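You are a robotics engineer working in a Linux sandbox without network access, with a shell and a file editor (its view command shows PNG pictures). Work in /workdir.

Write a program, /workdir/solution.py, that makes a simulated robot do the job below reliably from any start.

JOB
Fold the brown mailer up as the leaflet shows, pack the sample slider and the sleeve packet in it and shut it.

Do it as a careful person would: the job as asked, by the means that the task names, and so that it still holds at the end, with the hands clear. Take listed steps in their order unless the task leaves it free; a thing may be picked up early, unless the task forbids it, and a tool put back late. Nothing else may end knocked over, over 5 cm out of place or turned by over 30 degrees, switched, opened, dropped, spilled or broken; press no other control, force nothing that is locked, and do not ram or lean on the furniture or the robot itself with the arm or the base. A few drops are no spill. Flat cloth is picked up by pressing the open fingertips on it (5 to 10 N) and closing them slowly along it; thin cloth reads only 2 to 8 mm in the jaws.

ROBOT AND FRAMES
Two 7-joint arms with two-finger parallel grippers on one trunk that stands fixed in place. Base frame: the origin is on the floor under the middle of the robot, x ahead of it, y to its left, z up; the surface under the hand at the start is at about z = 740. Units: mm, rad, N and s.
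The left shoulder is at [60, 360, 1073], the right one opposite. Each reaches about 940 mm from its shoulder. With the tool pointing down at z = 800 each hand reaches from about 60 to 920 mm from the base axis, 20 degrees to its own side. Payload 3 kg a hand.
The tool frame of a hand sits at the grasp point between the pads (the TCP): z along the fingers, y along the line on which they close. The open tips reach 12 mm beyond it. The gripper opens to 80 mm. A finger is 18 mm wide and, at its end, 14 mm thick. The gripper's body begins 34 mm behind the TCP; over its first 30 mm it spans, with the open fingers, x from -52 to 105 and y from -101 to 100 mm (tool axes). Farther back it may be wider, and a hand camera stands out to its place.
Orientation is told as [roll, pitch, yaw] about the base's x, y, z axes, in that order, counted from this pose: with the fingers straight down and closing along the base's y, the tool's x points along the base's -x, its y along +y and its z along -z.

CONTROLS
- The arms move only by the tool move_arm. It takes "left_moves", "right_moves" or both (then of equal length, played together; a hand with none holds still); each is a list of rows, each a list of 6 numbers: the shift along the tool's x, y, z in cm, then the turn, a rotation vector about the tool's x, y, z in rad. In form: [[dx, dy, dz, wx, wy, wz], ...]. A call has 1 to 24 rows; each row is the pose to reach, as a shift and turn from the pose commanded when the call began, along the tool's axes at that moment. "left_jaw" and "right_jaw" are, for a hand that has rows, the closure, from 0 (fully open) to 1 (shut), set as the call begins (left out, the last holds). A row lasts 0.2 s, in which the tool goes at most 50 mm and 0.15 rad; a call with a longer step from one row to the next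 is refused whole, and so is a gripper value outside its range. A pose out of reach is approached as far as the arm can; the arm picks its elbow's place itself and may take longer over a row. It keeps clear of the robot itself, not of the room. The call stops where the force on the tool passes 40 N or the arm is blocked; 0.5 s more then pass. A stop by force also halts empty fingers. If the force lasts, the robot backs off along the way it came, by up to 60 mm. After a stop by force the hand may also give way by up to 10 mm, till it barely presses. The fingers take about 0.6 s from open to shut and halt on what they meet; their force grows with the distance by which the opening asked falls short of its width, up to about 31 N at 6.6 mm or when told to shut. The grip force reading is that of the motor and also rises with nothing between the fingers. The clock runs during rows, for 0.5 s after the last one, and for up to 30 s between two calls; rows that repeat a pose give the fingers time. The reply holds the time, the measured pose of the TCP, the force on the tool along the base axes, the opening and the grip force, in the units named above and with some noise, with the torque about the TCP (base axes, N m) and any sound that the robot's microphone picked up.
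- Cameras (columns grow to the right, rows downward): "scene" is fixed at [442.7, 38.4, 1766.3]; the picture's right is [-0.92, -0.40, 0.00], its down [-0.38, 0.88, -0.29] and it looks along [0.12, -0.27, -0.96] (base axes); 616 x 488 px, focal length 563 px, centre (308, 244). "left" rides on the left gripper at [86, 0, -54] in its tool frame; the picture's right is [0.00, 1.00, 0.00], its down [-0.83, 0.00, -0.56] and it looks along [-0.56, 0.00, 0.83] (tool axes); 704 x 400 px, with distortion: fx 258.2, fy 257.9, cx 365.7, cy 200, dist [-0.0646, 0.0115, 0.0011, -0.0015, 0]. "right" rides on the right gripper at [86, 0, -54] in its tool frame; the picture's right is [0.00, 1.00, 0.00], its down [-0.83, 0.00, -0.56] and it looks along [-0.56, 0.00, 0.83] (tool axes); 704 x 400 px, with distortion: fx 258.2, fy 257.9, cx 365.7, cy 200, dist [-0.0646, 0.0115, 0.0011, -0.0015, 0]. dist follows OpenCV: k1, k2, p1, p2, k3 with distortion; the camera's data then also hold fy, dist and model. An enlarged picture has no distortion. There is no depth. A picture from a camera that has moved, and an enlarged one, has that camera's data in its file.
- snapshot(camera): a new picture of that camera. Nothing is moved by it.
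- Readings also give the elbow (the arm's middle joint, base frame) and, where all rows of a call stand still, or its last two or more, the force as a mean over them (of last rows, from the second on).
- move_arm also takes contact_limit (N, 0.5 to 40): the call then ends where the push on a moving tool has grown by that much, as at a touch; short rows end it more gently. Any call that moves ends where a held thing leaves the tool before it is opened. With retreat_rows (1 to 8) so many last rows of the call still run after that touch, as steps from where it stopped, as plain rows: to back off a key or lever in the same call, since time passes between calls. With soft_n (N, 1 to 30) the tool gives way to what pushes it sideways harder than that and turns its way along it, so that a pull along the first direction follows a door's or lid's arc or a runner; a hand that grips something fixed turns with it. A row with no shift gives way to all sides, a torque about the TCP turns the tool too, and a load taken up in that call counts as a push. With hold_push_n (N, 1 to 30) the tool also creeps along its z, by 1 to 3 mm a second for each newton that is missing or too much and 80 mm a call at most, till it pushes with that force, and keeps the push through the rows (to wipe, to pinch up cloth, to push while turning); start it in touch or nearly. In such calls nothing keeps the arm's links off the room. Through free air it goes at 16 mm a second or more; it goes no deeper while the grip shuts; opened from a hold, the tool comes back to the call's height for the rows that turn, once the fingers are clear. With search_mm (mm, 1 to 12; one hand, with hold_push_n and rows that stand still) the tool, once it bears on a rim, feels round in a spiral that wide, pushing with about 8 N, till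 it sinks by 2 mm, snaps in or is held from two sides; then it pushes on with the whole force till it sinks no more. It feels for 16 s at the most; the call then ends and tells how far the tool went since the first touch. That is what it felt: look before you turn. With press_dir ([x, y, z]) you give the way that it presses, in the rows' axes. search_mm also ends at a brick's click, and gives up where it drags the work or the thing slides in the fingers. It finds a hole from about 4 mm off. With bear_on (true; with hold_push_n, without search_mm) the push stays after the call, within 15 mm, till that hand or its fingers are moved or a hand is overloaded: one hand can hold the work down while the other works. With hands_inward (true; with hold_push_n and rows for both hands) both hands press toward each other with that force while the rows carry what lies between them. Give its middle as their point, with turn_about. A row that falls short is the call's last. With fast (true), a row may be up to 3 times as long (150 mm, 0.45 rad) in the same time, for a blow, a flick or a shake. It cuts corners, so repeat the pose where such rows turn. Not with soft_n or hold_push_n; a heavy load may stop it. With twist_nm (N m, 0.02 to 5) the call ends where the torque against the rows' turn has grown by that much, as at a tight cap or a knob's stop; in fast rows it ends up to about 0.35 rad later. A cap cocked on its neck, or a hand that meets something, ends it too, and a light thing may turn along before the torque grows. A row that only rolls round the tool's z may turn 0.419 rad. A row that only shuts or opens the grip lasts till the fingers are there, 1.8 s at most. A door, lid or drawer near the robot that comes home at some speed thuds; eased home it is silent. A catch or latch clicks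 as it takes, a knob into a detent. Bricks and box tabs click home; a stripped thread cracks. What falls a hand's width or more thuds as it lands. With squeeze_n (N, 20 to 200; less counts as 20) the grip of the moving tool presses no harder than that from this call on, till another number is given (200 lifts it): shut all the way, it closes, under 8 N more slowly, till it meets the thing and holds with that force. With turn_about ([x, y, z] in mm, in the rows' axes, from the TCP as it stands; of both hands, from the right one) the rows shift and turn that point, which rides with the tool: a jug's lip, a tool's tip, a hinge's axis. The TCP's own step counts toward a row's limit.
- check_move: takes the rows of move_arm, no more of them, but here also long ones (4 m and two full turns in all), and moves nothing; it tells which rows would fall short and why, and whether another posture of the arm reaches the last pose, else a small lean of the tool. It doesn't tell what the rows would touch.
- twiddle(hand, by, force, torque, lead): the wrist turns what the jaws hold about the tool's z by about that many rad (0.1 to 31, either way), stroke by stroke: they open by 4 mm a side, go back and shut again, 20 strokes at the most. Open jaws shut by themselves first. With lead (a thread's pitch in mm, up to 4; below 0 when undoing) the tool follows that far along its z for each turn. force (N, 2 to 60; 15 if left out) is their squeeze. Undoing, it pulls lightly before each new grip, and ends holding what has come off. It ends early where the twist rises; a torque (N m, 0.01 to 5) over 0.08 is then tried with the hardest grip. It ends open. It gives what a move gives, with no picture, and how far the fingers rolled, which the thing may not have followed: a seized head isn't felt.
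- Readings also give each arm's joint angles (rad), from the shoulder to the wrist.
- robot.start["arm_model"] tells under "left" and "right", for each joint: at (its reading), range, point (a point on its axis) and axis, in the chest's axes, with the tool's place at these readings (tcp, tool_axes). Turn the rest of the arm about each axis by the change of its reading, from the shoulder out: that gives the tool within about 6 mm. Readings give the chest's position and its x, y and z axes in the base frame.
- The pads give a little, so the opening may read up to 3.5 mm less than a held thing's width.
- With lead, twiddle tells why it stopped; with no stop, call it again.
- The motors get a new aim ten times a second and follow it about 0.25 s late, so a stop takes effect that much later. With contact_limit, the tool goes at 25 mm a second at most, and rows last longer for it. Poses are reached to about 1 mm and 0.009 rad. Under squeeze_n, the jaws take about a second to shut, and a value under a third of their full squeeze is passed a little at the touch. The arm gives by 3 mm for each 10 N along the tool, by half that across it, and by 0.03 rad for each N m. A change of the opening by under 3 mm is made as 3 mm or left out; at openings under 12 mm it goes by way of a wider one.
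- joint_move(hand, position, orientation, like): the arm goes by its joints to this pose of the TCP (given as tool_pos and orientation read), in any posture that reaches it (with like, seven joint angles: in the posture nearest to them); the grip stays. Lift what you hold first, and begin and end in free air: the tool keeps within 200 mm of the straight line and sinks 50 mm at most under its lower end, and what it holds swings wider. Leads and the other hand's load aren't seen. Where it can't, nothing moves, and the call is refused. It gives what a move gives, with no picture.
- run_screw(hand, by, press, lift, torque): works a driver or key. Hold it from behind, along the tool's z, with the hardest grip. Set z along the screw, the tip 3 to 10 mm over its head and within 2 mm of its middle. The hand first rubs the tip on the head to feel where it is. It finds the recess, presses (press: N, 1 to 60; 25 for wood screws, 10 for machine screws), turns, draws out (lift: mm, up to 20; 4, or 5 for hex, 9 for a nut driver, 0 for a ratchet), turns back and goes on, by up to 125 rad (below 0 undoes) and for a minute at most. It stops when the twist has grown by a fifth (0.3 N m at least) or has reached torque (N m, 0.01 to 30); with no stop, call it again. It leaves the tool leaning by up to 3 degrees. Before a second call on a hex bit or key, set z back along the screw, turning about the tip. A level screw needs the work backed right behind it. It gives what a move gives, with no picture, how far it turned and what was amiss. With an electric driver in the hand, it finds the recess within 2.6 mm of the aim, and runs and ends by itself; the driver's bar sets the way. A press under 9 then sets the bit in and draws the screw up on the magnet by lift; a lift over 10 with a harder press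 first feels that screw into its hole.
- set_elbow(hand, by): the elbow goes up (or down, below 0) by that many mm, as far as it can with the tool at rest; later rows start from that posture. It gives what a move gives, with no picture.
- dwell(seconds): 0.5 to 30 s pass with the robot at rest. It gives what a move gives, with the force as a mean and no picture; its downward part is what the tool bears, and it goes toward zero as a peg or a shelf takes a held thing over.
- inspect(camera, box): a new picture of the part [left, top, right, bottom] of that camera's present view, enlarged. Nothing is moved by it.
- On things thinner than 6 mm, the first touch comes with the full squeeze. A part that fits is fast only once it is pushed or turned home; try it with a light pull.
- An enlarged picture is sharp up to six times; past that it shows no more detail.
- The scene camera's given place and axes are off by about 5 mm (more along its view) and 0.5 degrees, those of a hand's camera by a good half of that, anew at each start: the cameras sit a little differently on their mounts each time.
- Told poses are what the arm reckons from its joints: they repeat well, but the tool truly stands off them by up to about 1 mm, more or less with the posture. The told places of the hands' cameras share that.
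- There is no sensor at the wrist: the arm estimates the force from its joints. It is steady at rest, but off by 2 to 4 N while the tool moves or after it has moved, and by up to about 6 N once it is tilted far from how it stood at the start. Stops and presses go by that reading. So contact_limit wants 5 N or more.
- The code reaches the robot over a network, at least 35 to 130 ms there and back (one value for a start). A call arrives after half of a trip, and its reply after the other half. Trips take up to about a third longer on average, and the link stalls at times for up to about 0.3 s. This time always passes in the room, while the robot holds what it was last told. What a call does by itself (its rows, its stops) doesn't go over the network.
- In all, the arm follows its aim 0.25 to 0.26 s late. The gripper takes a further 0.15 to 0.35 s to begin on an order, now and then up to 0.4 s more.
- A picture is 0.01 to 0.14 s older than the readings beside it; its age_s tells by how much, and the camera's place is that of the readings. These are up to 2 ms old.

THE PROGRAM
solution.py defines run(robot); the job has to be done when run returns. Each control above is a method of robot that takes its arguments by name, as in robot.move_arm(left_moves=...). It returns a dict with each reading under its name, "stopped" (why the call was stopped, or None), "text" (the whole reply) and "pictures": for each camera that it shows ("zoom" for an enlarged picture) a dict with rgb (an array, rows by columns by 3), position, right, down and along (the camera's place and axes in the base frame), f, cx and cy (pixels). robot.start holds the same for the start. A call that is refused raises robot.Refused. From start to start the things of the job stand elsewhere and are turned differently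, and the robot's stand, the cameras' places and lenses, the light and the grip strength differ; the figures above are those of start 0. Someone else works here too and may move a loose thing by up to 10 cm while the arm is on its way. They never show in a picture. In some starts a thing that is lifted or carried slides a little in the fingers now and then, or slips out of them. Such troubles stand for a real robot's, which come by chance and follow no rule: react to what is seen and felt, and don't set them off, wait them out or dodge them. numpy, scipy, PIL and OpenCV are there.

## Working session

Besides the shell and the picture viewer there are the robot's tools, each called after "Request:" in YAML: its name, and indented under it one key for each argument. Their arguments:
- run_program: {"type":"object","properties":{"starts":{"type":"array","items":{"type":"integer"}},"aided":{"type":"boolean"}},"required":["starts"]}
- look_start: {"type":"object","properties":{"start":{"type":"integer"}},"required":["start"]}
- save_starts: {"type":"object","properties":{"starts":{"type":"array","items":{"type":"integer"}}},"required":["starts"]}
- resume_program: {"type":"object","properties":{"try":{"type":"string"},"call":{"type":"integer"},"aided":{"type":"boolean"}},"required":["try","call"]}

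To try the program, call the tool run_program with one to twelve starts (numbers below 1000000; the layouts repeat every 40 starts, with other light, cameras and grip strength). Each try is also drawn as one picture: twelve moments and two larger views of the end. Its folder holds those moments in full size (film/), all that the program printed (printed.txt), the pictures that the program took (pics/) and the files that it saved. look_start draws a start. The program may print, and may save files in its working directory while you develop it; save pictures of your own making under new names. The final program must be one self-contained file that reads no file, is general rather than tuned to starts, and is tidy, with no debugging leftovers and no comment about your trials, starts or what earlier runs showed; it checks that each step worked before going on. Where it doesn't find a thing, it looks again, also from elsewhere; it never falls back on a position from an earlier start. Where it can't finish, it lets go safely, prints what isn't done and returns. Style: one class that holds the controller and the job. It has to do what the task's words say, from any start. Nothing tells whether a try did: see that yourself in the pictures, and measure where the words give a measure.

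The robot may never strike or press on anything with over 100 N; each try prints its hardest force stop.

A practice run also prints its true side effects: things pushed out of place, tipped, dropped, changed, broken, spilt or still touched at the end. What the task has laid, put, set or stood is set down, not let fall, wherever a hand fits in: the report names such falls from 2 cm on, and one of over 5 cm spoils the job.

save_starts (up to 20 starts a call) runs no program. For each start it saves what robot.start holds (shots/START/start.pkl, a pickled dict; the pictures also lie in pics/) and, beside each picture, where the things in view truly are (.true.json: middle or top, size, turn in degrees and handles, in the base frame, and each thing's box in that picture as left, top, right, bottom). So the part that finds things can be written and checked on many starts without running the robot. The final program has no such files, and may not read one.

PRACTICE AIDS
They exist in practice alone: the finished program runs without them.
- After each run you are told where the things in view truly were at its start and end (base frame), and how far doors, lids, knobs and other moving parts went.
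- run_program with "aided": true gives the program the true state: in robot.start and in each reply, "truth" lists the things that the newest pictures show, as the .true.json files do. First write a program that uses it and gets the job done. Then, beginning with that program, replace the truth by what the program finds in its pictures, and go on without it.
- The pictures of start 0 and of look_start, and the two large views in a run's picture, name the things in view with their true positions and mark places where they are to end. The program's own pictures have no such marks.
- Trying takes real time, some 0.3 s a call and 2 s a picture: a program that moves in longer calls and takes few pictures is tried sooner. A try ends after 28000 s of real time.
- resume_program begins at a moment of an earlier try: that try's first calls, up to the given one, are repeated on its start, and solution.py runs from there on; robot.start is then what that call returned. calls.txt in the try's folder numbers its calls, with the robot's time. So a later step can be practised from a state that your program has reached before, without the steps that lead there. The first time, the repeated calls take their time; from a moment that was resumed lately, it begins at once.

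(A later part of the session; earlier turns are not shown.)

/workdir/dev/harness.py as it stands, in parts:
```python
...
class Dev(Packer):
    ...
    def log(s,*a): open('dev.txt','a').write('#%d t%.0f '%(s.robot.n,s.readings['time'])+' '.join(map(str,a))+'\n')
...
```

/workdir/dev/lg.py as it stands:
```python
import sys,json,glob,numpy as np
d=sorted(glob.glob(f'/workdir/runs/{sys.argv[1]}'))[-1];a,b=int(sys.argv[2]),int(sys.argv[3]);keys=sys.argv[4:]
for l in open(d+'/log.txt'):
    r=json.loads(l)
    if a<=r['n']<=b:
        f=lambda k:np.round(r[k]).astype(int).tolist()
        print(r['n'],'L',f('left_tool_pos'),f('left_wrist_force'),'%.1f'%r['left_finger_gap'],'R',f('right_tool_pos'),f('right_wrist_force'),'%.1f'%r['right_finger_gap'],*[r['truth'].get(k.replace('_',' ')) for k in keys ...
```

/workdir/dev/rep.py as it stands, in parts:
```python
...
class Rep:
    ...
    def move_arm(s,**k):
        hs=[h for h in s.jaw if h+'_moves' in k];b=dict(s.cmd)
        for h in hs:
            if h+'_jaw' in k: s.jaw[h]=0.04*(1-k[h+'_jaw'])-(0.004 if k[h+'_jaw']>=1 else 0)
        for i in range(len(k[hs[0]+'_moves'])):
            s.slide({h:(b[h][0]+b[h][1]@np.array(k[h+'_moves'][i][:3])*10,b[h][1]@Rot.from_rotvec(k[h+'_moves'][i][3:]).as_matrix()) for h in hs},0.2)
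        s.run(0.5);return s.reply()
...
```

```bash
cd /workdir; grep -v "^.*! stopped" runs/085_start69/dev.txt | sed -n '8,30p' | sed 's/stopped in row.*measured one/STOP/' | cut -c1-260; python dev/lg.py 085_start69 170 207 right_outer right_top right_inner right_back_ear right_front_ear back front | cut -c1-170; cat dev/harness.py | head -60
```

```text
#144 t313 fold_earsR Rbe~91(92) sh0.75 true-est(0.1 0.1 z2 -0.1) Rfe=89 front=84 Rbe=92 back=69
#158 t339 raise_sideR Router~46(46) sh0.76 true-est(-0.0 -0.4 z2 -0.2) Router=46
#206 t431 RETRY Setback("the right wall's tabs did not click home") at roll_side:1062 true-est(0.1 0.3 z2 -0.6) Router=52 front=92 Rtop=42 Rinner=68 Lbe=80 Rbe=88 back=79
#253 t526 RETRY Setback('STOP') at roll_side:1046 > square_up:1037 > shift_hold:987 > hold:974 > straddle_front:960 > stroke:263 > play:217 true-est(0.0 1.4 z2 0.6) Router=56 front=89 Rtop=38 Rinner=79 Rbe=99
#300 t621 RETRY Setback('STOP') at roll_side:1046 > square_up:1037 > shift_hold:987 > hold:974 > straddle_front:960 > stroke:263 > play:217 true-est(-0.4 1.9 z2 -0.3) Rbe=101
#347 t719 RETRY Setback('STOP') at roll_side:1046 > square_up:1037 > shift_hold:987 > hold:974 > straddle_front:960 > stroke:263 > play:217 true-est(-0.2 2.4 z1 -0.2) 
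#394 t816 RETRY Setback('STOP') at roll_side:1046 > square_up:1037 > shift_hold:987 > hold:974 > straddle_front:960 > stroke:263 > play:217 true-est(0.5 2.3 z1 0.2) 
#394 t816 FAILED Setback('STOP') at roll_side:1046 > square_up:1037 > shift_hold:987 > hold:974 > straddle_front:960 > stroke:263 > play:217 grip 36 true-est(0.5 2.3 z1 0.2) 
171 L [374, 69, 771] [-2, 1, 14] 2.6 R [429, -293, 959] [1, 1, -1] 79.8 None None 1.3 92.1 88.9 86.9 91.5
172 L [374, 69, 771] [-2, 1, 15] 2.6 R [430, -293, 960] [1, -1, 0] 79.8 None None 1.3 92.1 88.9 86.9 91.4
173 L [374, 69, 771] [-2, 0, 13] 2.6 R [429, -241, 894] [4, 0, 0] 79.8 None 1.3 1.3 None None 86.9 91.4
174 L [374, 69, 771] [-2, 0, 14] 2.6 R [429, -241, 814] [1, 1, 0] 41.8 46.2 1.3 1.3 None None 86.9 91.4
175 L [374, 70, 771] [-2, 2, 14] 2.6 R [428, -84, 800] [3, -2, 3] 41.8 89.8 70.0 40.2 92.2 89.5 86.3 91.4
176 L [373, 70, 771] [-1, 1, 11] 2.6 R [427, -77, 776] [1, -1, 3] 42.0 89.0 74.2 69.6 92.2 89.5 85.0 91.3
177 L [373, 70, 771] [-1, 0, 12] 2.6 R [427, -82, 776] [3, 2, -1] 32.2 88.0 75.1 78.4 89.3 89.4 85.0 91.3
178 L [373, 70, 771] [-2, 1, 12] 2.6 R [428, -88, 776] [3, -2, 0] 20.3 88.9 74.7 91.6 89.3 89.4 85.0 91.3
179 L [374, 70, 771] [-2, 2, 13] 2.6 R [428, -92, 775] [3, -4, -1] 9.0 90.0 68.8 111.2 89.5 89.5 85.0 91.3
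180 L [373, 70, 771] [-2, 1, 12] 2.6 R [427, -92, 775] [2, 3, -1] 9.0 90.0 68.6 111.4 89.5 89.5 85.0 91.3
181 L [374, 70, 771] [-1, 0, 12] 2.6 R [428, -92, 775] [1, 2, -2] 15.4 89.8 67.5 108.3 89.5 89.5 84.9 91.3
182 L [374, 70, 771] [-1, 0, 12] 2.6 R [427, -93, 775] [1, 3, -1] 9.3 90.0 68.1 111.8 89.6 89.6 84.9 91.3
183 L [374, 70, 771] [-1, 0, 12] 2.6 R [428, -93, 774] [-6, -4, 24] 9.6 89.9 70.0 109.5 89.6 89.5 84.7 91.3
184 L [374, 70, 771] [-2, 0, 13] 2.6 R [428, -93, 774] [1, 2, -2] 9.6 89.9 69.5 110.3 89.5 89.5 84.6 91.3
185 L [374, 70, 771] [0, 0, 11] 2.6 R [428, -93, 775] [1, 1, -1] 9.0 90.0 68.6 111.4 89.5 89.5 84.6 91.3
186 L [374, 70, 771] [-1, 0, 12] 2.6 R [427, -93, 775] [2, 1, -1] 9.0 90.0 68.5 111.5 89.5 89.5 84.6 91.3
187 L [374, 70, 771] [-1, 0, 12] 2.6 R [427, -93, 775] [1, 2, -1] 15.4 89.7 66.7 108.6 89.6 89.5 84.5 91.3
188 L [374, 70, 771] [-1, 0, 12] 2.6 R [427, -93, 775] [1, 0, -1] 9.3 90.1 66.7 113.2 89.7 89.6 84.5 91.3
189 L [374, 70, 771] [0, 0, 13] 2.6 R [428, -93, 774] [-6, -7, 29] 9.9 89.9 70.2 109.0 89.5 89.5 82.0 91.3
190 L [374, 70, 771] [-1, 1, 14] 2.6 R [428, -92, 775] [1, 1, -1] 9.6 89.9 69.4 110.3 89.5 89.5 82.0 91.3
191 L [374, 70, 771] [0, 0, 12] 2.6 R [428, -92, 775] [1, 0, 0] 9.0 90.0 68.6 111.4 89.5 89.5 81.9 91.3
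192 L [374, 70, 771] [-1, 1, 14] 2.6 R [428, -92, 775] [2, 0, -1] 9.0 90.0 68.4 111.6 89.6 89.6 81.9 91.3
193 L [374, 70, 771] [0, 0, 12] 2.6 R [428, -92, 775] [2, 2, -1] 15.4 89.8 66.1 109.1 89.7 89.5 81.2 91.4
194 L [374, 70, 771] [0, 0, 13] 2.6 R [427, -92, 775] [2, 1, 0] 9.3 90.1 66.6 113.3 89.9 89.7 81.4 91.4
195 L [374, 70, 771] [2, -1, 10] 2.6 R [428, -92, 774] [-4, -3, 29] 9.9 90.0 69.5 109.8 89.5 89.5 81.8 91.3
196 L [374, 70, 771] [-1, 0, 12] 2.6 R [428, -93, 774] [2, 1, 0] 9.3 90.0 68.9 110.9 89.6 89.5 81.9 91.3
197 L [374, 70, 771] [0, -1, 12] 2.6 R [428, -93, 775] [1, 1, 0] 9.0 90.0 68.1 111.8 89.6 89.6 81.9 91.3
198 L [374, 70, 771] [-2, 0, 14] 2.6 R [428, -93, 775] [2, 1, 0] 9.0 90.0 68.0 111.9 89.6 89.6 81.9 91.3
199 L [374, 70, 771] [0, -1, 12] 2.6 R [427, -93, 775] [2, 2, 0] 15.4 89.8 66.3 108.9 89.7 89.5 81.3 91.4
200 L [374, 70, 771] [0, -1, 13] 2.6 R [427, -93, 775] [2, 0, 0] 9.3 90.1 66.8 113.1 89.9 89.6 81.5 91.4
201 L [374, 70, 771] [2, -1, 9] 2.6 R [428, -93, 774] [-5, -4, 30] 9.9 90.0 69.5 109.8 89.5 89.5 81.8 91.3
202 L [374, 70, 771] [-1, 0, 13] 2.6 R [428, -93, 775] [1, 1, 0] 9.3 90.0 68.9 110.8 89.6 89.5 81.9 91.3
203 L [374, 70, 771] [2, -1, 10] 2.6 R [428, -93, 774] [-8, -5, 34] 9.9 89.9 70.4 108.8 89.5 89.5 81.9 91.3
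204 L [374, 70, 771] [-1, 0, 13] 2.6 R [428, -93, 775] [1, 1, 0] 9.6 89.9 69.5 110.2 89.5 89.5 82.0 91.3
205 L [374, 70, 771] [-1, -1, 12] 2.6 R [427, -92, 776] [0, 2, 0] 24.6 89.3 65.5 103.5 89.3 89.5 81.7 91.4
206 L [374, 69, 771] [-1, -1, 13] 2.6 R [428, -198, 882] [1, 1, -2] 24.4 51.5 41.8 67.6 88.3 None 79.3 91.6
207 L [374, 69, 771] [0, -2, 12] 2.6 R [428, -198, 882] [1, 0, -2] 38.6 51.5 41.8 67.6 88.3 None 79.3 91.6


# ---- development harness
import pickle, traceback, base64, zlib
SHORT=lambda k:k.replace('brown mailer ','').replace('wall top','top').replace(' wall','').replace(' flap','').replace('lid wing','wing').replace('brown ','').replace('sample ','').replace('sleeve ','')
ABBR=lambda k:k.replace('right ','R').replace('left ','L').replace('front ear','fe').replace('back ear','be')
class Counting:
    def __init__(s,r,n): s.r=r;s.n=n;s.start=r.start;s.Refused=r.Refused
    def __getattr__(s,k):
        def f(**a):
            out=getattr(s.r,k)(**a);s.n+=1;return out
        return f
class Dev(Packer):
    def __init__(s,robot,n=0):
        s.T={};s.grip=0;s.seen={};s.saved=[];super().__init__(Counting(robot,n));s.keep(dict(robot.start,text=''))
    def log(s,*a): open('dev.txt','a').write('#%d t%.0f '%(s.robot.n,s.readings['time'])+' '.join(map(str,a))+'\n')
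    def keep(s,r):
        super().keep(r)
        for t in r.get('truth') or []: s.T[SHORT(t['name'])]=dict(t,at=s.readings['time'])
        s.grip=max(s.grip,r.get('right_gripper_force',0))
        if 'left_elbow' in r: open('log.txt','a').write(json.dumps(dict({k:r[k] for k in r if k.startswith(('left_','right_','time'))},n=s.robot.n,truth={SHORT(t['name']):t.get('now',t.get('centre',[])+[t.get('yaw')]) for t in r.get('truth') or []}))+'\n')
        for l in r['text'].split('\n'):
            if l.startswith(('stopped','heard')) or 'short by' in l: s.log('  !',l[:170])
        return r
    def true(s,tag):
        A={k:v['now'] for k,v in s.T.items() if 'now' in v and abs(v['now']-s.seen.get(k,0))>1.5};s.seen.update(A)
        e=''
        if 'mailer' in s.T and 'mailer' in s.things:
            t=s.T['mailer'];d=s.frame()[1].T@(vec(*t['centre'])-s.frame()[0]);e='true-est(%.1f %.1f z%.0f %.1f)'%(*d,wrap(t['yaw']-s.box['yaw']))
        s.log(tag,e,' '.join('%s=%.0f'%(ABBR(k),v) for k,v in A.items()),*['%s%s'%(k[0].upper(),np.round(np.r_[s.frame()[1].T@(vec(*s.T[k]['centre'])-vec(*s.T['mailer']['centre'])),wrap(s.T[k]['yaw']-s.T['mailer']['yaw'],180)]).astype(int).tolist()) for k in ITEMS if k in s.T and tag.startswith(('pack','clear','shut'))])
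    def view(s,h):
        v=super().view(h);s.saved.append(dict(view={k:x for k,x in v.items() if k!='rgb'},n=s.robot.n,truth=dict(s.T),state=dict(s.things.get('mailer',{})),mount=dict(s.mount),balance=dict(s.balance),edge=s.edge,holder=s.holder));pickle.dump(s.saved,open('views.pkl','wb'));return v
    def fit(s,*a,**k):
        r=super().fit(*a,**k);s.share=r[1]
        if sys._getframe(1).f_code.co_name=='pick_up': s.log('    closer %.2f %.1f'%(r[1],distance(r[0],a[2])))
        return r
    def sticks_out(s,*a):
        r=super().sticks_out(*a)
        if r>0.15 or 'front ear' in a[2]: s.log('    sticks',a[2],'%.2f'%r)
        return r
    def inspect(s,*a,**k):
        r=super().inspect(*a,**k)
        s.note=' '.join('%s~%.0f(%s)'%(ABBR(n),v,'%.0f'%s.T[n]['now'] if n in s.T else '?') for n,v in s.box.items() if n not in LOOSE and (n.replace(' ','_') in k or (n in s.T and abs(v-s.T[n]['now'])>4)))+' sh%.2f'%s.share;return r
    def glance(s,h):
        r=super().glance(h);s.true('    glance %s %.2f'%(r,s.share));return r
    def attempt(s,step,*a):
        def g(*a):
            try: return step(*a)
            except Exception as e: s.true('RETRY %r at %s'%(e,TB(e)));raise
        return super().attempt(g,*a)
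    def lose(s):
        h,s.holder=s.holder,None;a=s.aim[h];s.jaws(h,40,hold=3);s.play({h:[shifted(a,0,0,70)]},step=10);s.jaws(h,0,hold=4);s.holder=h;s.true('LOST')
    def dump(s,name):
        open('state_%s_%d.txt'%(name,s.robot.n),'w').write(base64.b64encode(zlib.compress(pickle.dumps({k:v for k,v in vars(s).items() if k not in('robot','readings','saved','T')}))).decode())
import json,sys
TB=lambda e:' > '.join('%s:%d'%(t.name,t.lineno) for t in traceback.extract_tb(e.__traceback__) if t.name not in('g','run','f','attempt'))
def _wrap(name):
    f=getattr(Dev,name)
    def g(s,*a,**k):
        r=f(s,*a,**k);s.true(name+' '+' '.join(str(x) for x in a if isinstance(x,(int,str))));return r
```

```bash
cd /workdir; cat > dev/t14.py <<'P'
import sys,glob,json,re,numpy as np
for pre in sys.argv[1:]:
  for d in sorted(glob.glob(f'/workdir/runs/{pre}_*')):
    try:
        a=int(glob.glob(d+'/state_roll_sideR_*')[0][:-4].split('_')[-1])
    except IndexError: continue
    T=open(d+'/dev.txt').read()
    cl=[int(m) for m in re.findall(r'#(\d+) t\d+   ! heard',T) if int(m)>a]
    L=[json.loads(l) for l in open(d+'/log.txt')]
    L=[r for r in L if r['n']>a]
    i0=next((i for i,r in enumerate(L) if 41<r['right_finger_gap']<43),None)
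    if i0 is None: continue
    L=L[i0:i0+34]
    g=lambda r,k:r['truth'].get(k) or 0
    seats=[r for r in L[5:] if r['right_wrist_force'][2]>12 or r['n'] in cl]
    if cl: seats=[r for r in seats if r['n']<=cl[0]]
    m=L[0]['truth'].get('mailer') or next(r['truth']['mailer'] for r in L if 'mailer' in r['truth'])
    m2=L[5]['truth'].get('mailer',m)
    print(d.split('/')[-1][:3],d.split('start')[-1].rjust(2),'back %.1f>%.1f'%(g(L[0],'back'),g(L[4],'back')),'fr %.1f'%g(L[4],'front'),'Lx%.0f'%(L[0]['left_tool_pos'][1]-m[1]),'Ry%.1f'%(L[5]['right_tool_pos'][0]-m2[0]),'|',' '.join('%s%.0f/%.0f/%.0f'%('*'*(r['n'] in cl),r['right_wrist_force'][2],g(r,'right top'),g(r,'back')) for r in seats[:4]))
P
python dev/t14.py 076 081 083 085
```

```text
076 12 back 87.9>87.7 fr 91.3 Lx75 Ry0.6 | *18/81/88
076 14 back 87.6>87.7 fr 91.3 Lx75 Ry0.1 | *21/81/88
076 17 back 87.7>87.7 fr 91.3 Lx77 Ry-1.3 | *19/81/88
076 23 back 87.6>87.6 fr 91.3 Lx74 Ry2.2 | *21/81/88
076 26 back 86.3>86.2 fr 91.1 Lx76 Ry1.5 | *21/87/88
076 31 back 86.5>86.6 fr 91.1 Lx76 Ry-0.1 | *-2/80/88
076 34 back 87.1>87.1 fr 91.3 Lx73 Ry2.3 | *19/80/87
076 35 back 88.0>88.1 fr 91.3 Lx75 Ry1.9 | *24/83/88
076 37 back 87.5>87.3 fr 91.1 Lx75 Ry0.5 | *3/80/88
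076  8 back 87.1>86.9 fr 91.1 Lx75 Ry0.6 | 21/69/87 *23/89/87
081 40 back 87.6>87.4 fr 91.2 Lx76 Ry-0.9 | *2/80/88
081 41 back 87.7>87.5 fr 91.2 Lx76 Ry-1.4 | *20/82/88
081 42 back 86.9>84.7 fr 90.8 Lx77 Ry-0.8 | *21/85/88
081 43 back 86.8>86.3 fr 91.2 Lx75 Ry0.6 | *4/80/86
081 44 back 87.1>87.1 fr 91.1 Lx76 Ry-0.5 | *0/80/87
081 45 back 87.6>87.7 fr 91.2 Lx75 Ry2.5 | *4/80/88
081 46 back 86.6>86.2 fr 91.1 Lx74 Ry2.7 | *4/80/86
081 47 back 88.3>88.4 fr 91.2 Lx76 Ry-1.6 | *22/81/88
081 49 back 86.7>86.6 fr 91.2 Lx78 Ry-2.1 | *4/80/87
081 50 back 87.1>86.8 fr 91.2 Lx78 Ry-0.6 | *3/80/87
081 51 back 87.1>87.0 fr 91.1 Lx76 Ry-1.6 | *3/80/87
083 48 back 87.1>87.0 fr 91.1 Lx65 Ry16.4 | *4/80/87
083 52 back 86.0>84.0 fr 90.6 Lx75 Ry1.0 | *22/85/88
083 54 back 86.1>86.2 fr 91.1 Lx77 Ry-1.9 | *5/80/86
083 55 back 87.3>87.4 fr 91.3 Lx74 Ry-0.7 | *16/80/88
083 56 back 86.5>84.1 fr 90.6 Lx74 Ry0.9 | *17/83/88
083 57 back 86.4>86.3 fr 91.2 Lx75 Ry0.3 | *21/82/88
083 58 back 86.8>86.6 fr 91.2 Lx74 Ry2.2 | *24/80/87
083 59 back 86.7>86.2 fr 91.1 Lx74 Ry1.6 | *18/85/87
083 60 back 87.6>87.5 fr 91.3 Lx72 Ry2.4 | 22/70/88 28/70/88 34/71/88 34/71/88
083 61 back 87.4>87.3 fr 91.2 Lx72 Ry4.0 | *22/81/88
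083 62 back 86.1>86.3 fr 91.1 Lx76 Ry-1.9 | *2/80/86
083 93 back 88.2>88.1 fr 91.3 Lx75 Ry0.5 | 23/70/88 30/70/88 32/71/88 33/71/88
085 63 back 87.8>87.9 fr 91.3 Lx74 Ry1.3 | *19/81/88
085 64 back 87.2>86.9 fr 91.2 Lx74 Ry1.0 | *2/80/87
085 65 back 86.8>86.7 fr 91.2 Lx77 Ry-3.3 | *5/80/87
085 66 back 87.4>87.4 fr 91.3 Lx76 Ry-2.6 | *20/82/87
085 67 back 86.1>84.1 fr 90.7 Lx73 Ry0.5 | *21/89/88
085 68 back 87.5>87.4 fr 91.2 Lx74 Ry1.9 | *6/80/87
085 69 back 86.9>85.0 fr 91.3 Lx72 Ry0.6 | 24/70/85 29/70/82 29/70/82 30/70/82
085 70 back 87.6>87.5 fr 91.2 Lx75 Ry-1.6 | *19/80/88
085 71 back 87.5>87.3 fr 91.2 Lx73 Ry3.9 | *20/81/87
085 72 back 87.1>86.8 fr 91.1 Lx76 Ry-1.4 | *1/80/87
085 73 back 88.4>88.4 fr 91.3 Lx75 Ry1.6 | 27/70/88 32/70/88 33/71/88 34/71/88
085 74 back 86.3>83.3 fr 90.4 Lx76 Ry-0.3 | *18/83/88
```

```bash
cd /workdir; python dev/lg.py 085_start69 208 253 right_outer right_top right_inner right_back_ear left_back_ear back front | awk '{print}' | cut -c1-150 | sed -n '3,50p' | awk 'NR%1==0' | sed 's/None/-/g' | cut -d' ' -f1,2,5-8,10-30 | head -48; cat > dev/t15.py <<'P'
import sys,glob,json,re,numpy as np
for pre in sys.argv[1:]:
  for d in sorted(glob.glob(f'/workdir/runs/{pre}*')):
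    try:
        a=int(glob.glob(d+'/state_roll_sideR_*')[0][:-4].split('_')[-1])
    except IndexError: continue
    T=open(d+'/dev.txt').read()
    cl=[int(m) for m in re.findall(r'#(\d+) t\d+   ! heard',T) if int(m)>a]
    L=[json.loads(l) for l in open(d+'/log.txt')]
    L=[r for r in L if r['n']>a]
    i0=next((i for i,r in enumerate(L) if 41<r['right_finger_gap']<43),None)
    if i0 is None: continue
    L=L[i0:i0+34]
    g=lambda r,k:r['truth'].get(k) or 0
    out=[]
    for r in L[4:]:
        out.append('%s%.1f:%.0f/%.0f'%('*'*(r['n'] in cl),r['right_finger_gap'],g(r,'right top'),g(r,'right top')+g(r,'right inner')+g(r,'right outer')-270))
        if r['n'] in cl or len(out)>10: break
    print(d.split('start')[-1].rjust(2),' '.join(out))
P
python dev/t15.py 083 085_start6 085_start73
```

```text
210 L 771] [0, 0, 10] R [429, -293, 960] [0, 0, -1] 38.6 - - 67.6 88.3 80.5 79.2 91.6
211 L 771] [0, 0, 10] R [349, -182, 1090] [3, -2, -2] 38.6 - - 67.6 88.3 80.5 79.2 91.7
212 L 771] [0, -1, 10] R [349, -182, 1090] [3, -2, -2] 80.0 - - 67.6 88.3 80.5 79.2 91.7
214 L 771] [1, 1, 10] R [349, -182, 1090] [3, -2, -2] 80.0 - - 67.6 88.3 80.5 78.7 84.3
215 L 771] [0, 0, 11] R [430, -293, 960] [2, 0, -1] 80.0 - - 67.6 88.3 80.5 78.7 84.2
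216 L 771] [1, 0, 9] R [431, -293, 960] [1, -1, -1] 80.0 - - 67.6 88.3 80.5 78.7 84.3
217 L 771] [1, 0, 10] R [519, -200, 878] [0, 0, -1] 80.0 - 41.8 67.6 88.3 80.5 78.7 84.3
218 L 771] [2, 0, 9] R [435, -123, 878] [3, 1, 0] 80.0 51.4 41.7 67.6 88.3 80.5 - 84.3
219 L 771] [-2, 0, 11] R [435, -122, 878] [3, 0, 1] 80.0 51.4 41.7 67.6 88.3 80.5 - 91.6
220 L 771] [0, 1, 12] R [435, -122, 878] [3, 0, 1] 80.0 51.4 41.7 67.6 88.3 80.5 - 91.8
221 L 771] [0, 0, 12] R [504, -200, 877] [3, 1, 0] 80.0 - 41.7 67.6 88.3 80.5 79.5 91.7
222 L 771] [-1, 0, 13] R [429, -293, 960] [2, 1, 0] 80.0 - - 67.6 88.3 80.5 79.5 91.7
223 L 771] [-1, 0, 12] R [349, -181, 1090] [2, 0, 1] 80.0 - - 67.6 88.3 80.5 79.4 91.7
224 L 771] [-2, 1, 14] R [349, -181, 1090] [2, 0, 1] 80.0 - - 67.6 88.3 80.5 79.4 91.7
226 L 771] [1, 0, 12] R [350, -181, 1090] [2, 0, 0] 80.0 - - 67.6 88.3 80.5 79.2 84.4
227 L 771] [2, 1, 11] R [429, -293, 960] [3, 1, -1] 80.0 - - 67.6 88.3 80.5 79.1 84.2
228 L 771] [1, 0, 12] R [429, -293, 960] [2, 2, -2] 80.0 - - 67.6 88.3 80.5 79.1 84.2
229 L 771] [0, 1, 14] R [517, -200, 878] [2, -1, 0] 80.0 - 41.7 67.6 88.3 80.5 79.1 84.3
230 L 771] [1, 1, 10] R [429, -124, 878] [4, -1, 1] 80.0 51.2 41.7 67.8 88.3 80.5 - 84.8
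231 L 771] [-1, -2, 10] R [429, -123, 878] [3, 0, 0] 80.0 51.3 41.7 67.8 88.3 80.5 - 91.6
232 L 771] [-1, -1, 13] R [502, -200, 878] [1, 1, -1] 80.0 51.3 41.7 67.6 88.3 80.3 79.2 92.0
233 L 771] [0, 1, 12] R [430, -293, 961] [1, 1, -2] 80.0 - - 67.6 88.3 80.3 79.1 92.0
234 L 771] [0, 0, 13] R [349, -182, 1089] [3, -1, -2] 80.0 - - 67.6 88.3 80.3 79.1 92.0
235 L 771] [0, 0, 12] R [349, -182, 1089] [3, -1, -2] 80.0 - - 67.6 88.3 80.3 79.1 92.0
237 L 771] [1, 0, 11] R [349, -182, 1089] [3, 0, -1] 80.0 - - 67.6 88.3 80.3 78.8 84.4
238 L 771] [-1, 0, 12] R [430, -293, 960] [3, 0, 1] 80.0 - - 67.6 88.3 80.3 78.8 84.3
239 L 771] [0, 0, 12] R [430, -294, 960] [2, 1, 0] 80.0 - - 67.6 88.3 80.3 78.8 84.3
240 L 771] [0, -1, 12] R [518, -200, 878] [2, 0, -1] 80.0 - 41.7 67.6 88.3 80.3 78.8 84.3
241 L 771] [-1, -1, 13] R [425, -124, 877] [6, 0, 1] 80.0 51.2 41.7 68.1 88.3 80.3 - 85.3
242 L 771] [-3, 0, 13] R [425, -124, 877] [6, -1, 0] 80.0 51.4 41.8 68.1 88.3 80.3 - 91.6
243 L 771] [-1, -1, 13] R [502, -200, 878] [1, 2, 0] 80.0 - 41.8 67.6 88.3 80.2 79.2 92.0
244 L 771] [-1, 1, 13] R [430, -293, 960] [2, 0, 0] 80.0 - - 67.6 88.3 80.2 79.2 92.0
245 L 771] [0, -1, 12] R [350, -182, 1090] [1, 0, 0] 80.0 - - 67.6 88.3 80.2 79.1 91.9
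246 L 771] [0, -1, 12] R [350, -182, 1090] [1, -1, 1] 80.0 - - 67.6 88.3 80.2 79.1 91.9
248 L 771] [0, 1, 11] R [350, -182, 1090] [1, 0, 0] 80.0 - - 67.6 88.3 80.2 79.1 89.6
249 L 771] [0, 1, 11] R [430, -293, 960] [2, 0, 0] 80.0 - - 67.6 88.3 80.2 79.1 89.6
250 L 771] [1, -1, 11] R [430, -293, 961] [2, 0, -1] 80.0 - - 67.6 88.3 80.2 79.1 89.6
251 L 771] [-1, 1, 14] R [373, -89, 871] [1, -1, 0] 80.0 51.2 41.8 67.6 88.3 80.2 79.0 89.6
252 L 771] [0, 1, 10] R [372, -88, 872] [1, 0, 0] 16.5 51.2 41.8 67.6 88.3 80.2 79.0 89.6
253 L 771] [2, 0, -2] R [374, -66, 822] [0, 2, 5] 16.2 56.5 37.5 78.7 98.6 80.2 78.9 89.2
48 23.6:98/-20 18.5:83/-14 13.3:71/-6 10.4:70/-2 10.3:71/0 11.0:71/0 11.5:71/0 *9.4:80/0
52 15.8:76/-10 22.3:81/-18 14.7:72/-8 10.5:69/-2 9.5:71/0 9.2:75/0 15.2:78/-1 9.5:79/0 *9.8:85/0
54 23.4:97/-20 17.3:77/-11 13.0:70/-6 10.4:70/-2 10.4:71/0 10.8:71/0 11.5:71/0 *9.4:80/0
55 20.6:75/-15 9.1:69/0 9.1:69/0 15.4:69/-4 9.4:70/-0 *10.1:80/-1
56 21.8:81/-16 21.8:82/-16 13.2:70/-6 9.9:70/-2 9.2:72/0 15.2:78/-1 9.5:79/0 *9.5:83/0
57 20.6:85/-15 9.2:69/0 9.2:70/0 15.5:70/-5 9.5:70/-0 *10.0:82/-0
58 20.4:74/-14 9.0:69/0 9.0:69/0 15.2:68/-6 9.2:69/0 *10.0:80/-0
59 22.9:95/-19 15.5:74/-9 9.3:71/0 9.3:73/0 15.2:79/-1 9.6:80/0 *9.6:85/0
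60 20.2:71/-14 9.1:69/0 9.1:69/0 9.1:69/0 15.3:67/-5 9.4:68/0 9.7:70/-1 9.6:68/-0 9.1:68/-0 9.1:68/-0 15.3:66/-4
61 20.6:85/-16 9.2:69/0 9.2:69/0 15.4:70/-6 9.6:70/0 *10.0:81/-0
62 23.0:96/-19 17.2:78/-12 13.8:72/-7 11.8:70/-4 10.5:70/-0 11.0:70/-0 11.5:70/0 *9.2:80/0
93 21.9:75/-17 9.0:69/0 9.0:69/0 15.3:68/-4 9.6:69/-0 9.9:70/-1 9.9:69/-1 9.0:68/0 9.0:68/0 15.3:67/-5 9.6:66/-0
63 20.3:75/-15 9.0:69/0 9.0:69/0 15.2:69/-4 9.4:69/0 *10.1:81/-0
64 23.6:98/-20 19.0:83/-14 15.8:75/-10 13.1:72/-7 11.1:70/-2 10.9:71/-0 11.6:70/0 *9.4:80/1
65 23.1:96/-19 18.3:81/-13 14.6:73/-8 12.2:71/-6 10.8:69/-1 10.8:70/-0 11.3:69/0 *9.2:80/0
66 20.8:75/-15 9.2:70/0 9.2:70/0 15.5:69/-4 9.2:69/0 *9.9:82/-0
67 22.7:84/-17 22.7:85/-18 14.3:72/-8 9.2:72/0 9.2:74/0 15.1:79/-1 9.5:80/0 *10.0:89/0
68 23.6:98/-20 20.5:89/-17 17.5:80/-13 14.1:74/-8 12.5:71/-6 11.0:72/0 11.8:72/0 *9.1:80/0
69 20.3:75/-15 9.0:69/0 9.0:69/0 15.4:68/-4 9.3:68/-0 9.6:70/-1 9.6:70/-0 9.0:69/0 9.0:68/0 15.4:67/-5 9.3:67/0
73 22.4:71/-17 9.0:69/0 9.0:69/0 15.4:68/-5 9.2:68/0 9.7:70/-1 9.5:69/-0 9.0:69/0 9.0:68/0 15.2:67/-5 9.2:67/0
```

```bash
cd /workdir; cat > dev/t15.py <<'P'
import sys,glob,json,re,numpy as np
side=sys.argv[1];S=side[0].upper()
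for pre in sys.argv[2:]:
  for d in sorted(glob.glob(f'/workdir/runs/{pre}*')):
    try:
        a=int(glob.glob(d+f'/state_roll_side{S}_*')[0][:-4].split('_')[-1])
    except IndexError: continue
    T=open(d+'/dev.txt').read()
    cl=[int(m) for m in re.findall(r'#(\d+) t\d+   ! heard',T) if int(m)>a]
    L=[json.loads(l) for l in open(d+'/log.txt')]
    L=[r for r in L if r['n']>a]
    i0=next((i for i,r in enumerate(L) if 41<r[side+'_finger_gap']<43),None)
    if i0 is None: continue
    L=L[i0:i0+40]
    g=lambda r,k:r['truth'].get(side+' '+k) or 0
    out=[]
    for r in L[5:]:
        A=np.radians(np.cumsum([g(r,'outer'),g(r,'top'),g(r,'inner')]));x=93.3+np.cos(A)@[63,6.8,63.3];z=np.sin(A)@[63,6.8,63.3]
        F=r[side+'_wrist_force'][2]
        out.append('%s%.1f:%.1f,%.1f%s'%('*'*(r['n'] in cl),r[side+'_finger_gap'],x-86,z,'P%d'%F if F>12 else ''))
        if r['n'] in cl: break
    if any('P' in o for o in out): print(d.split('start')[-1].rjust(2),' '.join(out if len(out)<8 else out[:6]+['..']+[o for o in out[6:] if 'P' in o or '*' in o]))
P
python dev/t15.py right 076_start8 083 085
```

```text
 8 22.1:-18.7,2.6 19.9:-16.1,2.5 16.8:-11.4,2.4 14.6:-8.6,2.4 13.7:-6.3,2.4 12.7:-1.8,2.2 .. 10.3:-0.6,2.1P21 *10.3:1.1,-0.2P23
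52 22.3:-17.2,3.8 14.7:-8.1,2.3 10.5:-1.6,2.1 9.5:1.0,1.9 9.2:1.1,1.4 15.2:-0.2,1.2 .. *9.8:0.4,0.2P21
55 9.1:0.9,2.1 9.1:1.1,2.1 15.4:-3.4,2.4 9.4:0.8,2.1 *10.1:0.0,0.9P16
56 21.8:-16.2,3.4 13.2:-6.1,2.3 9.9:-0.7,2.1 9.2:1.0,1.8 15.2:-0.1,1.1 9.5:1.0,1.0 *9.5:1.0,0.6P17
57 9.2:0.9,2.1 9.2:1.0,2.1 15.5:-4.4,2.3 9.5:0.6,2.0 *10.0:0.2,0.6P21
58 9.0:1.0,2.1 9.0:1.0,2.1 15.2:-5.4,2.7 9.2:0.9,2.1 *10.0:0.2,0.8P23
59 15.5:-9.7,2.4 9.3:1.0,1.9 9.3:0.9,1.7 15.2:-0.2,1.1 9.6:0.9,1.0 *9.6:0.9,0.3P17
60 9.1:1.1,2.1 9.1:1.1,2.1 9.1:1.0,2.2 15.3:-4.2,2.6 9.4:0.9,2.3 9.7:0.3,2.1P22 .. 9.9:-0.1,2.0P28 9.9:-0.0,2.0P34 10.1:-0.2,2.0P33 10.0:-0.1,1.9P36
61 9.2:0.9,2.1 9.2:0.9,2.1 15.4:-4.7,2.3 9.6:0.7,2.0 *10.0:0.0,0.7P22
93 9.0:1.0,2.2 9.0:1.0,2.2 15.3:-3.3,2.4 9.6:0.6,2.2 9.9:-0.1,2.0P23 9.9:0.2,2.2 .. 10.2:-0.2,2.0P30 10.2:-0.2,1.9P32 10.2:-0.2,1.9P32 10.2:-0.1,1.9P35 *9.6:0.8,-0.2
63 9.0:0.9,2.1 9.0:1.0,2.1 15.2:-2.9,2.3 9.4:0.9,2.1 *10.1:0.3,0.8P19
66 9.2:0.9,2.0 9.2:0.9,2.0 15.5:-2.8,2.3 9.2:0.9,2.1 *9.9:0.5,0.7P20
67 22.7:-17.4,3.4 14.3:-7.9,2.3 9.2:1.0,1.8 9.2:1.0,1.6 15.1:-0.3,1.1 9.5:0.9,0.9 *10.0:0.9,-0.2P20
69 9.0:1.0,2.2 9.0:1.0,2.2 15.4:-3.6,2.5 9.3:0.9,2.2 9.6:0.4,2.0P23 9.6:0.7,2.1 .. 9.9:0.0,2.0P29 9.9:0.2,2.1P29 9.9:0.2,2.1P29 9.9:0.0,2.0P34
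70 9.1:1.0,2.2 9.1:1.0,2.2 15.1:-3.9,2.4 9.4:0.9,2.1 *9.8:0.4,0.8P19
71 9.3:1.0,1.9 9.0:1.0,1.9 15.4:-4.2,2.4 9.6:0.7,2.1 *9.9:0.6,0.8P20
73 9.0:1.0,2.1 9.0:1.0,2.2 15.4:-4.1,2.6 9.2:1.0,2.2 9.7:0.4,2.1P27 9.5:0.7,2.1 .. 9.7:0.2,2.0P31 9.9:0.1,2.0P32 9.9:0.1,2.0P33 9.9:-0.0,1.9P34
74 22.1:-17.1,3.1 14.4:-8.0,2.3 11.3:-3.1,2.2 9.6:1.0,1.9 9.1:0.9,1.4 15.1:-0.2,1.1 .. *9.8:0.5,0.4P18
```

```bash
cd /workdir; cat > solution.py <<'P'
import numpy as np
def run(robot):
    T={}
    def show(tag,r):
        for t in r.get('truth') or []:
            if 'now' in t: T[t['name']]=t['now']
        g=lambda k:T.get('brown mailer right '+k,0)
        A=np.radians(np.cumsum([g('outer wall'),g('wall top'),g('inner wall')]));x=93.3+np.cos(A)@[63,6.8,63.3];z=np.sin(A)@[63,6.8,63.3]
        print(tag,'gap %.1f grip %.0f Fz %.0f tab %.1f,%.1f'%(r['right_finger_gap'],r['right_gripper_force'],r['right_wrist_force'][2],x-86,z),[l for l in r.get('text','').split('\n') if l.startswith(('heard','stopped'))])
    show('start',robot.start)
    Z=[0.0]*6
    show('squeeze',robot.move_arm(right_moves=[Z]*7,right_jaw=1,squeeze_n=20))
    show('deeper',robot.move_arm(right_moves=[[0,0,.1,0,0,0],[0,0,.2,0,0,0]]))
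    show('up',robot.move_arm(right_moves=[[0,0,-.2*k,0,0,0] for k in range(1,7)]))
P
python dev/lg.py 085_start73 192 197 | cut -c1-100
```

```text
192 L [413, 74, 771] [0, 2, 14] 2.6 R [469, -90, 775] [1, 2, 2] 9.0
193 L [413, 74, 771] [0, 2, 15] 2.6 R [469, -90, 775] [2, 1, 2] 15.4
194 L [413, 74, 771] [0, 1, 14] 2.6 R [469, -91, 775] [-1, 1, 2] 9.2
195 L [414, 74, 771] [0, 1, 15] 2.6 R [470, -91, 774] [-10, -7, 27] 9.7
196 L [414, 74, 771] [0, 2, 14] 2.6 R [470, -91, 775] [-1, 0, 2] 9.5
197 L [414, 74, 771] [-1, 1, 15] 2.6 R [470, -91, 775] [0, -1, 2] 9.0
```

Request:
resume_program:
  try: "085_start69"
  call: 183
  aided: true

```text
start 69: the program ran to its end; ended at 395 s after 3 calls; force stops 0; side effects: sample box front is still touched; sample box right side is still touched; sample box right inner is still touched; sample box right roll is still touched; picture: runs/086_start69/film.png
truly, at the start (base frame, mm): brown mailer middle [541.0, -106.0, 741.0], turned -61.0 degrees; sample slider middle [526.0, 282.0, 749.0], turned 151.0 degrees; brown mailer inside top [544.0, -104.0, 743.0], turned -61.0 degrees; sleeve packet middle [671.0, -377.0, 749.0], turned -68.0 degrees; brown mailer right front ear middle [523.0, -246.0, 741.0], turned to -0.0 degrees (shut 90.0, open 0.0); brown mailer right outer wall middle [602.0, -215.0, 741.0], turned to -0.0 degrees (shut 90.0, open 0.0); brown mailer front wall middle [466.0, -148.0, 741.0], turned to 0.0 degrees (shut 90.0, open 0.0); brown mailer right wall top middle [619.0, -245.0, 741.0], turned to 0.0 degrees (shut 90.0, open 0.0); brown mailer right inner wall middle [636.0, -275.0, 741.0], turned to 0.0 degrees (shut 90.0, open 0.0); brown mailer left lid wing middle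 [637.0, 69.0, 741.0], turned to 0.0 degrees (shut 90.0, open 0.0); brown mailer left back ear middle [558.0, 34.0, 741.0], turned to 0.0 degrees (shut 90.0, open 0.0); brown mailer right back ear middle [670.0, -164.0, 741.0], turned to 0.0 degrees (shut 90.0, open 0.0); brown mailer left front ear middle [411.0, -48.0, 741.0], turned to -0.0 degrees (shut 90.0, open 0.0); brown mailer back wall middle [615.0, -64.0, 741.0], turned to -0.0 degrees (shut 90.0, open 0.0); brown mailer left inner wall middle [445.0, 63.0, 741.0], turned to 0.0 degrees (shut 90.0, open 0.0); brown mailer left wall top middle [462.0, 33.0, 741.0], turned to 0.0 degrees (shut 90.0, open 0.0)
truly, at the end (base frame, mm): brown mailer middle [427.0, -2.0, 742.0], turned -90.0 degrees; sample slider middle [495.0, 269.0, 749.0], turned 119.0 degrees; sleeve packet middle [671.0, -377.0, 749.0], turned -68.0 degrees; brown mailer right outer wall middle [428.0, -96.0, 773.0], turned to 89.9 degrees (shut 90.0, open 0.0); brown mailer right inner wall middle [428.0, -89.0, 776.0], turned to 110.0 degrees (shut 90.0, open 0.0); brown mailer right front ear middle [398.0, -93.0, 771.0], turned to 89.5 degrees (shut 90.0, open 0.0); brown mailer right wall top middle [428.0, -92.0, 806.0], turned to 70.0 degrees (shut 90.0, open 0.0); brown mailer right back ear middle [461.0, -92.0, 774.0], turned to 89.5 degrees (shut 90.0, open 0.0); brown mailer front wall middle [374.0, -3.0, 773.0], turned to 91.3 degrees (shut 90.0, open 0.0); brown mailer left outer wall middle [426.0, 123.0, 742.0], turned to 0.8 degrees (shut 90.0, open 0.0); brown mailer left back ear middle [460.0, 91.0, 774.0], turned to 81.7 degrees (shut 90.0, open 0.0); brown mailer left wall top middle [426.0, 157.0, 742.0], turned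 to 0.0 degrees (shut 90.0, open 0.0); brown mailer back wall middle [484.0, -2.0, 773.0], turned to 84.6 degrees (shut 90.0, open 0.0); brown mailer right lid wing middle [495.0, -107.0, 856.0], turned to -1.3 degrees (shut 90.0, open 0.0); brown mailer left inner wall middle [426.0, 192.0, 743.0], turned to -0.0 degrees (shut 90.0, open 0.0); brown mailer lid middle [493.0, -2.0, 856.0], turned to -1.3 degrees (shut 90.0, open 0.0)
truly, parts that move: brown mailer right front ear turns from 90 (shut) to 0 (open) degrees: -0 at the start, -0 to 155.9 on the way, 89.5 at the end; brown mailer right outer wall turns from 90 (shut) to 0 (open) degrees: -0 at the start, -2.5 to 90 on the way, 89.9 at the end; brown mailer front wall turns from 90 (shut) to 0 (open) degrees: 0 at the start, -3.4 to 98 on the way, 91.3 at the end; brown mailer right wall top turns from 90 (shut) to 0 (open) degrees: 0 at the start, 0 to 75.1 on the way, 70 at the end; brown mailer right inner wall turns from 90 (shut) to 0 (open) degrees: 0 at the start, 0 to 111.8 on the way, 110 at the end; brown mailer left lid wing turns from 90 (shut) to 0 (open) degrees: 0 at the start, -0.3 to 0.3 on the way, -0.3 at the end; brown mailer left back ear turns from 90 (shut) to 0 (open) degrees: 0 at the start, -0.6 to 160.3 on the way, 81.7 at the end; brown mailer right back ear turns from 90 (shut) to 0 (open) degrees: 0 at the start, -0.1 to 160.3 on the way, 89.5 at the end
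start gap 9.6 grip 4 Fz 24 tab 0.4,2.0 []
squeeze gap 9.0 grip 20 Fz 24 tab 0.9,2.0 []
deeper gap 9.0 grip 20 Fz 31 tab 0.9,2.0 []
up gap 9.0 grip 20 Fz -2 tab 1.0,2.0 []
```

```bash
cd /workdir; cat > solution.py <<'P'
import numpy as np
from scipy.spatial.transform import Rotation as Ro
def run(robot):
    T={}
    def show(tag,r):
        for t in r.get('truth') or []:
            if 'now' in t: T[t['name']]=t['now']
        g=lambda k:T.get('brown mailer right '+k,0)
        A=np.radians(np.cumsum([g('outer wall'),g('wall top'),g('inner wall')]));x=93.3+np.cos(A)@[63,6.8,63.3];z=np.sin(A)@[63,6.8,63.3]
        print(tag,'gap %.1f grip %.0f Fz %.0f tab %.1f,%.1f'%(r['right_finger_gap'],r['right_gripper_force'],r['right_wrist_force'][2],x-86,z),'front',T.get('brown mailer front wall'),'back',T.get('brown mailer back wall'),[l for l in r.get('text','').split('\n') if l.startswith(('heard','stopped'))])
        return r
    r=show('start',robot.start)
    for k in range(4):
        R=Ro.from_euler('xyz',r['left_orientation']).as_matrix()@np.diag([-1.,1,-1]);p=np.array(r['left_tool_pos'])
        w=np.radians([0,-1,0]);sh=np.cross(w,[0,0,p[2]-741.5])
        r=show('tilt',robot.move_arm(left_moves=[[*(sh@R/10),*(w@R)]]*2))
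P
```

```text
(no output)
```

Request:
resume_program:
  try: "085_start69"
  call: 183
  aided: true

```text
start 69: the program ran to its end; ended at 394 s after 4 calls; force stops 0; side effects: sample box front is still touched; sample box right side is still touched; sample box right roll is still touched; picture: runs/087_start69/film.png
truly, at the start (base frame, mm): brown mailer middle [541.0, -106.0, 741.0], turned -61.0 degrees; sample slider middle [526.0, 282.0, 749.0], turned 151.0 degrees; brown mailer inside top [544.0, -104.0, 743.0], turned -61.0 degrees; sleeve packet middle [671.0, -377.0, 749.0], turned -68.0 degrees; brown mailer right front ear middle [523.0, -246.0, 741.0], turned to -0.0 degrees (shut 90.0, open 0.0); brown mailer right outer wall middle [602.0, -215.0, 741.0], turned to -0.0 degrees (shut 90.0, open 0.0); brown mailer front wall middle [466.0, -148.0, 741.0], turned to 0.0 degrees (shut 90.0, open 0.0); brown mailer right wall top middle [619.0, -245.0, 741.0], turned to 0.0 degrees (shut 90.0, open 0.0); brown mailer right inner wall middle [636.0, -275.0, 741.0], turned to 0.0 degrees (shut 90.0, open 0.0); brown mailer left lid wing middle [637.0, 69.0, 741.0], turned to 0.0 degrees (shut 90.0, open 0.0); brown mailer left back ear middle [558.0, 34.0, 741.0], turned to 0.0 degrees (shut 90.0, open 0.0); brown mailer right back ear middle [670.0, -164.0, 741.0], turned to 0.0 degrees (shut 90.0, open 0.0); brown mailer left front ear middle [411.0, -48.0, 741.0], turned to -0.0 degrees (shut 90.0, open 0.0); brown mailer back wall middle [615.0, -64.0, 741.0], turned to -0.0 degrees (shut 90.0, open 0.0); brown mailer left inner wall middle [445.0, 63.0, 741.0], turned to 0.0 degrees (shut 90.0, open 0.0);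 brown mailer left wall top middle [462.0, 33.0, 741.0], turned to 0.0 degrees (shut 90.0, open 0.0)
truly, at the end (base frame, mm): brown mailer middle [427.0, -2.0, 741.0], turned -90.0 degrees; sample slider middle [495.0, 269.0, 749.0], turned 119.0 degrees; sleeve packet middle [671.0, -377.0, 749.0], turned -68.0 degrees; brown mailer right inner wall middle [428.0, -89.0, 774.0], turned to 96.8 degrees (shut 90.0, open 0.0); brown mailer right outer wall middle [428.0, -96.0, 773.0], turned to 89.6 degrees (shut 90.0, open 0.0); brown mailer left front ear middle [395.0, 87.0, 772.0], turned to 90.2 degrees (shut 90.0, open 0.0); brown mailer right back ear middle [459.0, -92.0, 772.0], turned to 89.5 degrees (shut 90.0, open 0.0); brown mailer right front ear middle [397.0, -93.0, 772.0], turned to 89.5 degrees (shut 90.0, open 0.0); brown mailer right wall top middle [428.0, -93.0, 805.0], turned to 83.5 degrees (shut 90.0, open 0.0); brown mailer front wall middle [372.0, -3.0, 773.0], turned to 88.3 degrees (shut 90.0, open 0.0); brown mailer left outer wall middle [426.0, 123.0, 742.0], turned to 0.8 degrees (shut 90.0, open 0.0); brown mailer left back ear middle [458.0, 91.0, 772.0], turned to 82.2 degrees (shut 90.0, open 0.0); brown mailer right lid wing middle [488.0, -107.0, 857.0], turned to -1.3 degrees (shut 90.0, open 0.0); brown mailer back wall middle [482.0, -2.0, 773.0], turned to 87.8 degrees (shut 90.0, open 0.0); brown mailer left wall top middle [426.0, 157.0, 742.0], turned to 0.0 degrees (shut 90.0, open 0.0); brown mailer left inner wall middle [425.0, 192.0, 743.0], turned to -0.0 degrees (shut 90.0, open 0.0)
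truly, parts that move: brown mailer right front ear turns from 90 (shut) to 0 (open) degrees: -0 at the start, -0 to 89.5 on the way, 89.5 at the end; brown mailer right outer wall turns from 90 (shut) to 0 (open) degrees: -0 at the start, -0 to 89.9 on the way, 89.6 at the end; brown mailer front wall turns from 90 (shut) to 0 (open) degrees: 0 at the start, 0 to 91.3 on the way, 88.3 at the end; brown mailer right wall top turns from 90 (shut) to 0 (open) degrees: 0 at the start, 0 to 83.5 on the way, 83.5 at the end; brown mailer right inner wall turns from 90 (shut) to 0 (open) degrees: 0 at the start, 0 to 109.5 on the way, 96.8 at the end; brown mailer left lid wing turns from 90 (shut) to 0 (open) degrees: 0 at the start, 0 to 0 on the way, 0 at the end; brown mailer left back ear turns from 90 (shut) to 0 (open) degrees: 0 at the start, 0 to 82.3 on the way, 82.2 at the end; brown mailer right back ear turns from 90 (shut) to 0 (open) degrees: 0 at the start, 0 to 89.6 on the way, 89.5 at the end
start gap 9.6 grip 4 Fz 24 tab 0.4,2.0 front 91.3 back 84.7 []
tilt gap 10.1 grip 5 Fz 22 tab -0.1,1.5 front 90.8 back 82.1 []
tilt gap 10.1 grip 6 Fz 22 tab 0.1,1.0 front 89.8 back 82.4 []
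tilt gap 10.1 grip 5 Fz 23 tab 0.5,0.8 front 89.2 back 85.0 ['heard: click, click']
tilt gap 9.9 grip 5 Fz 20 tab 0.7,0.5 front 88.3 back 87.8 []
```

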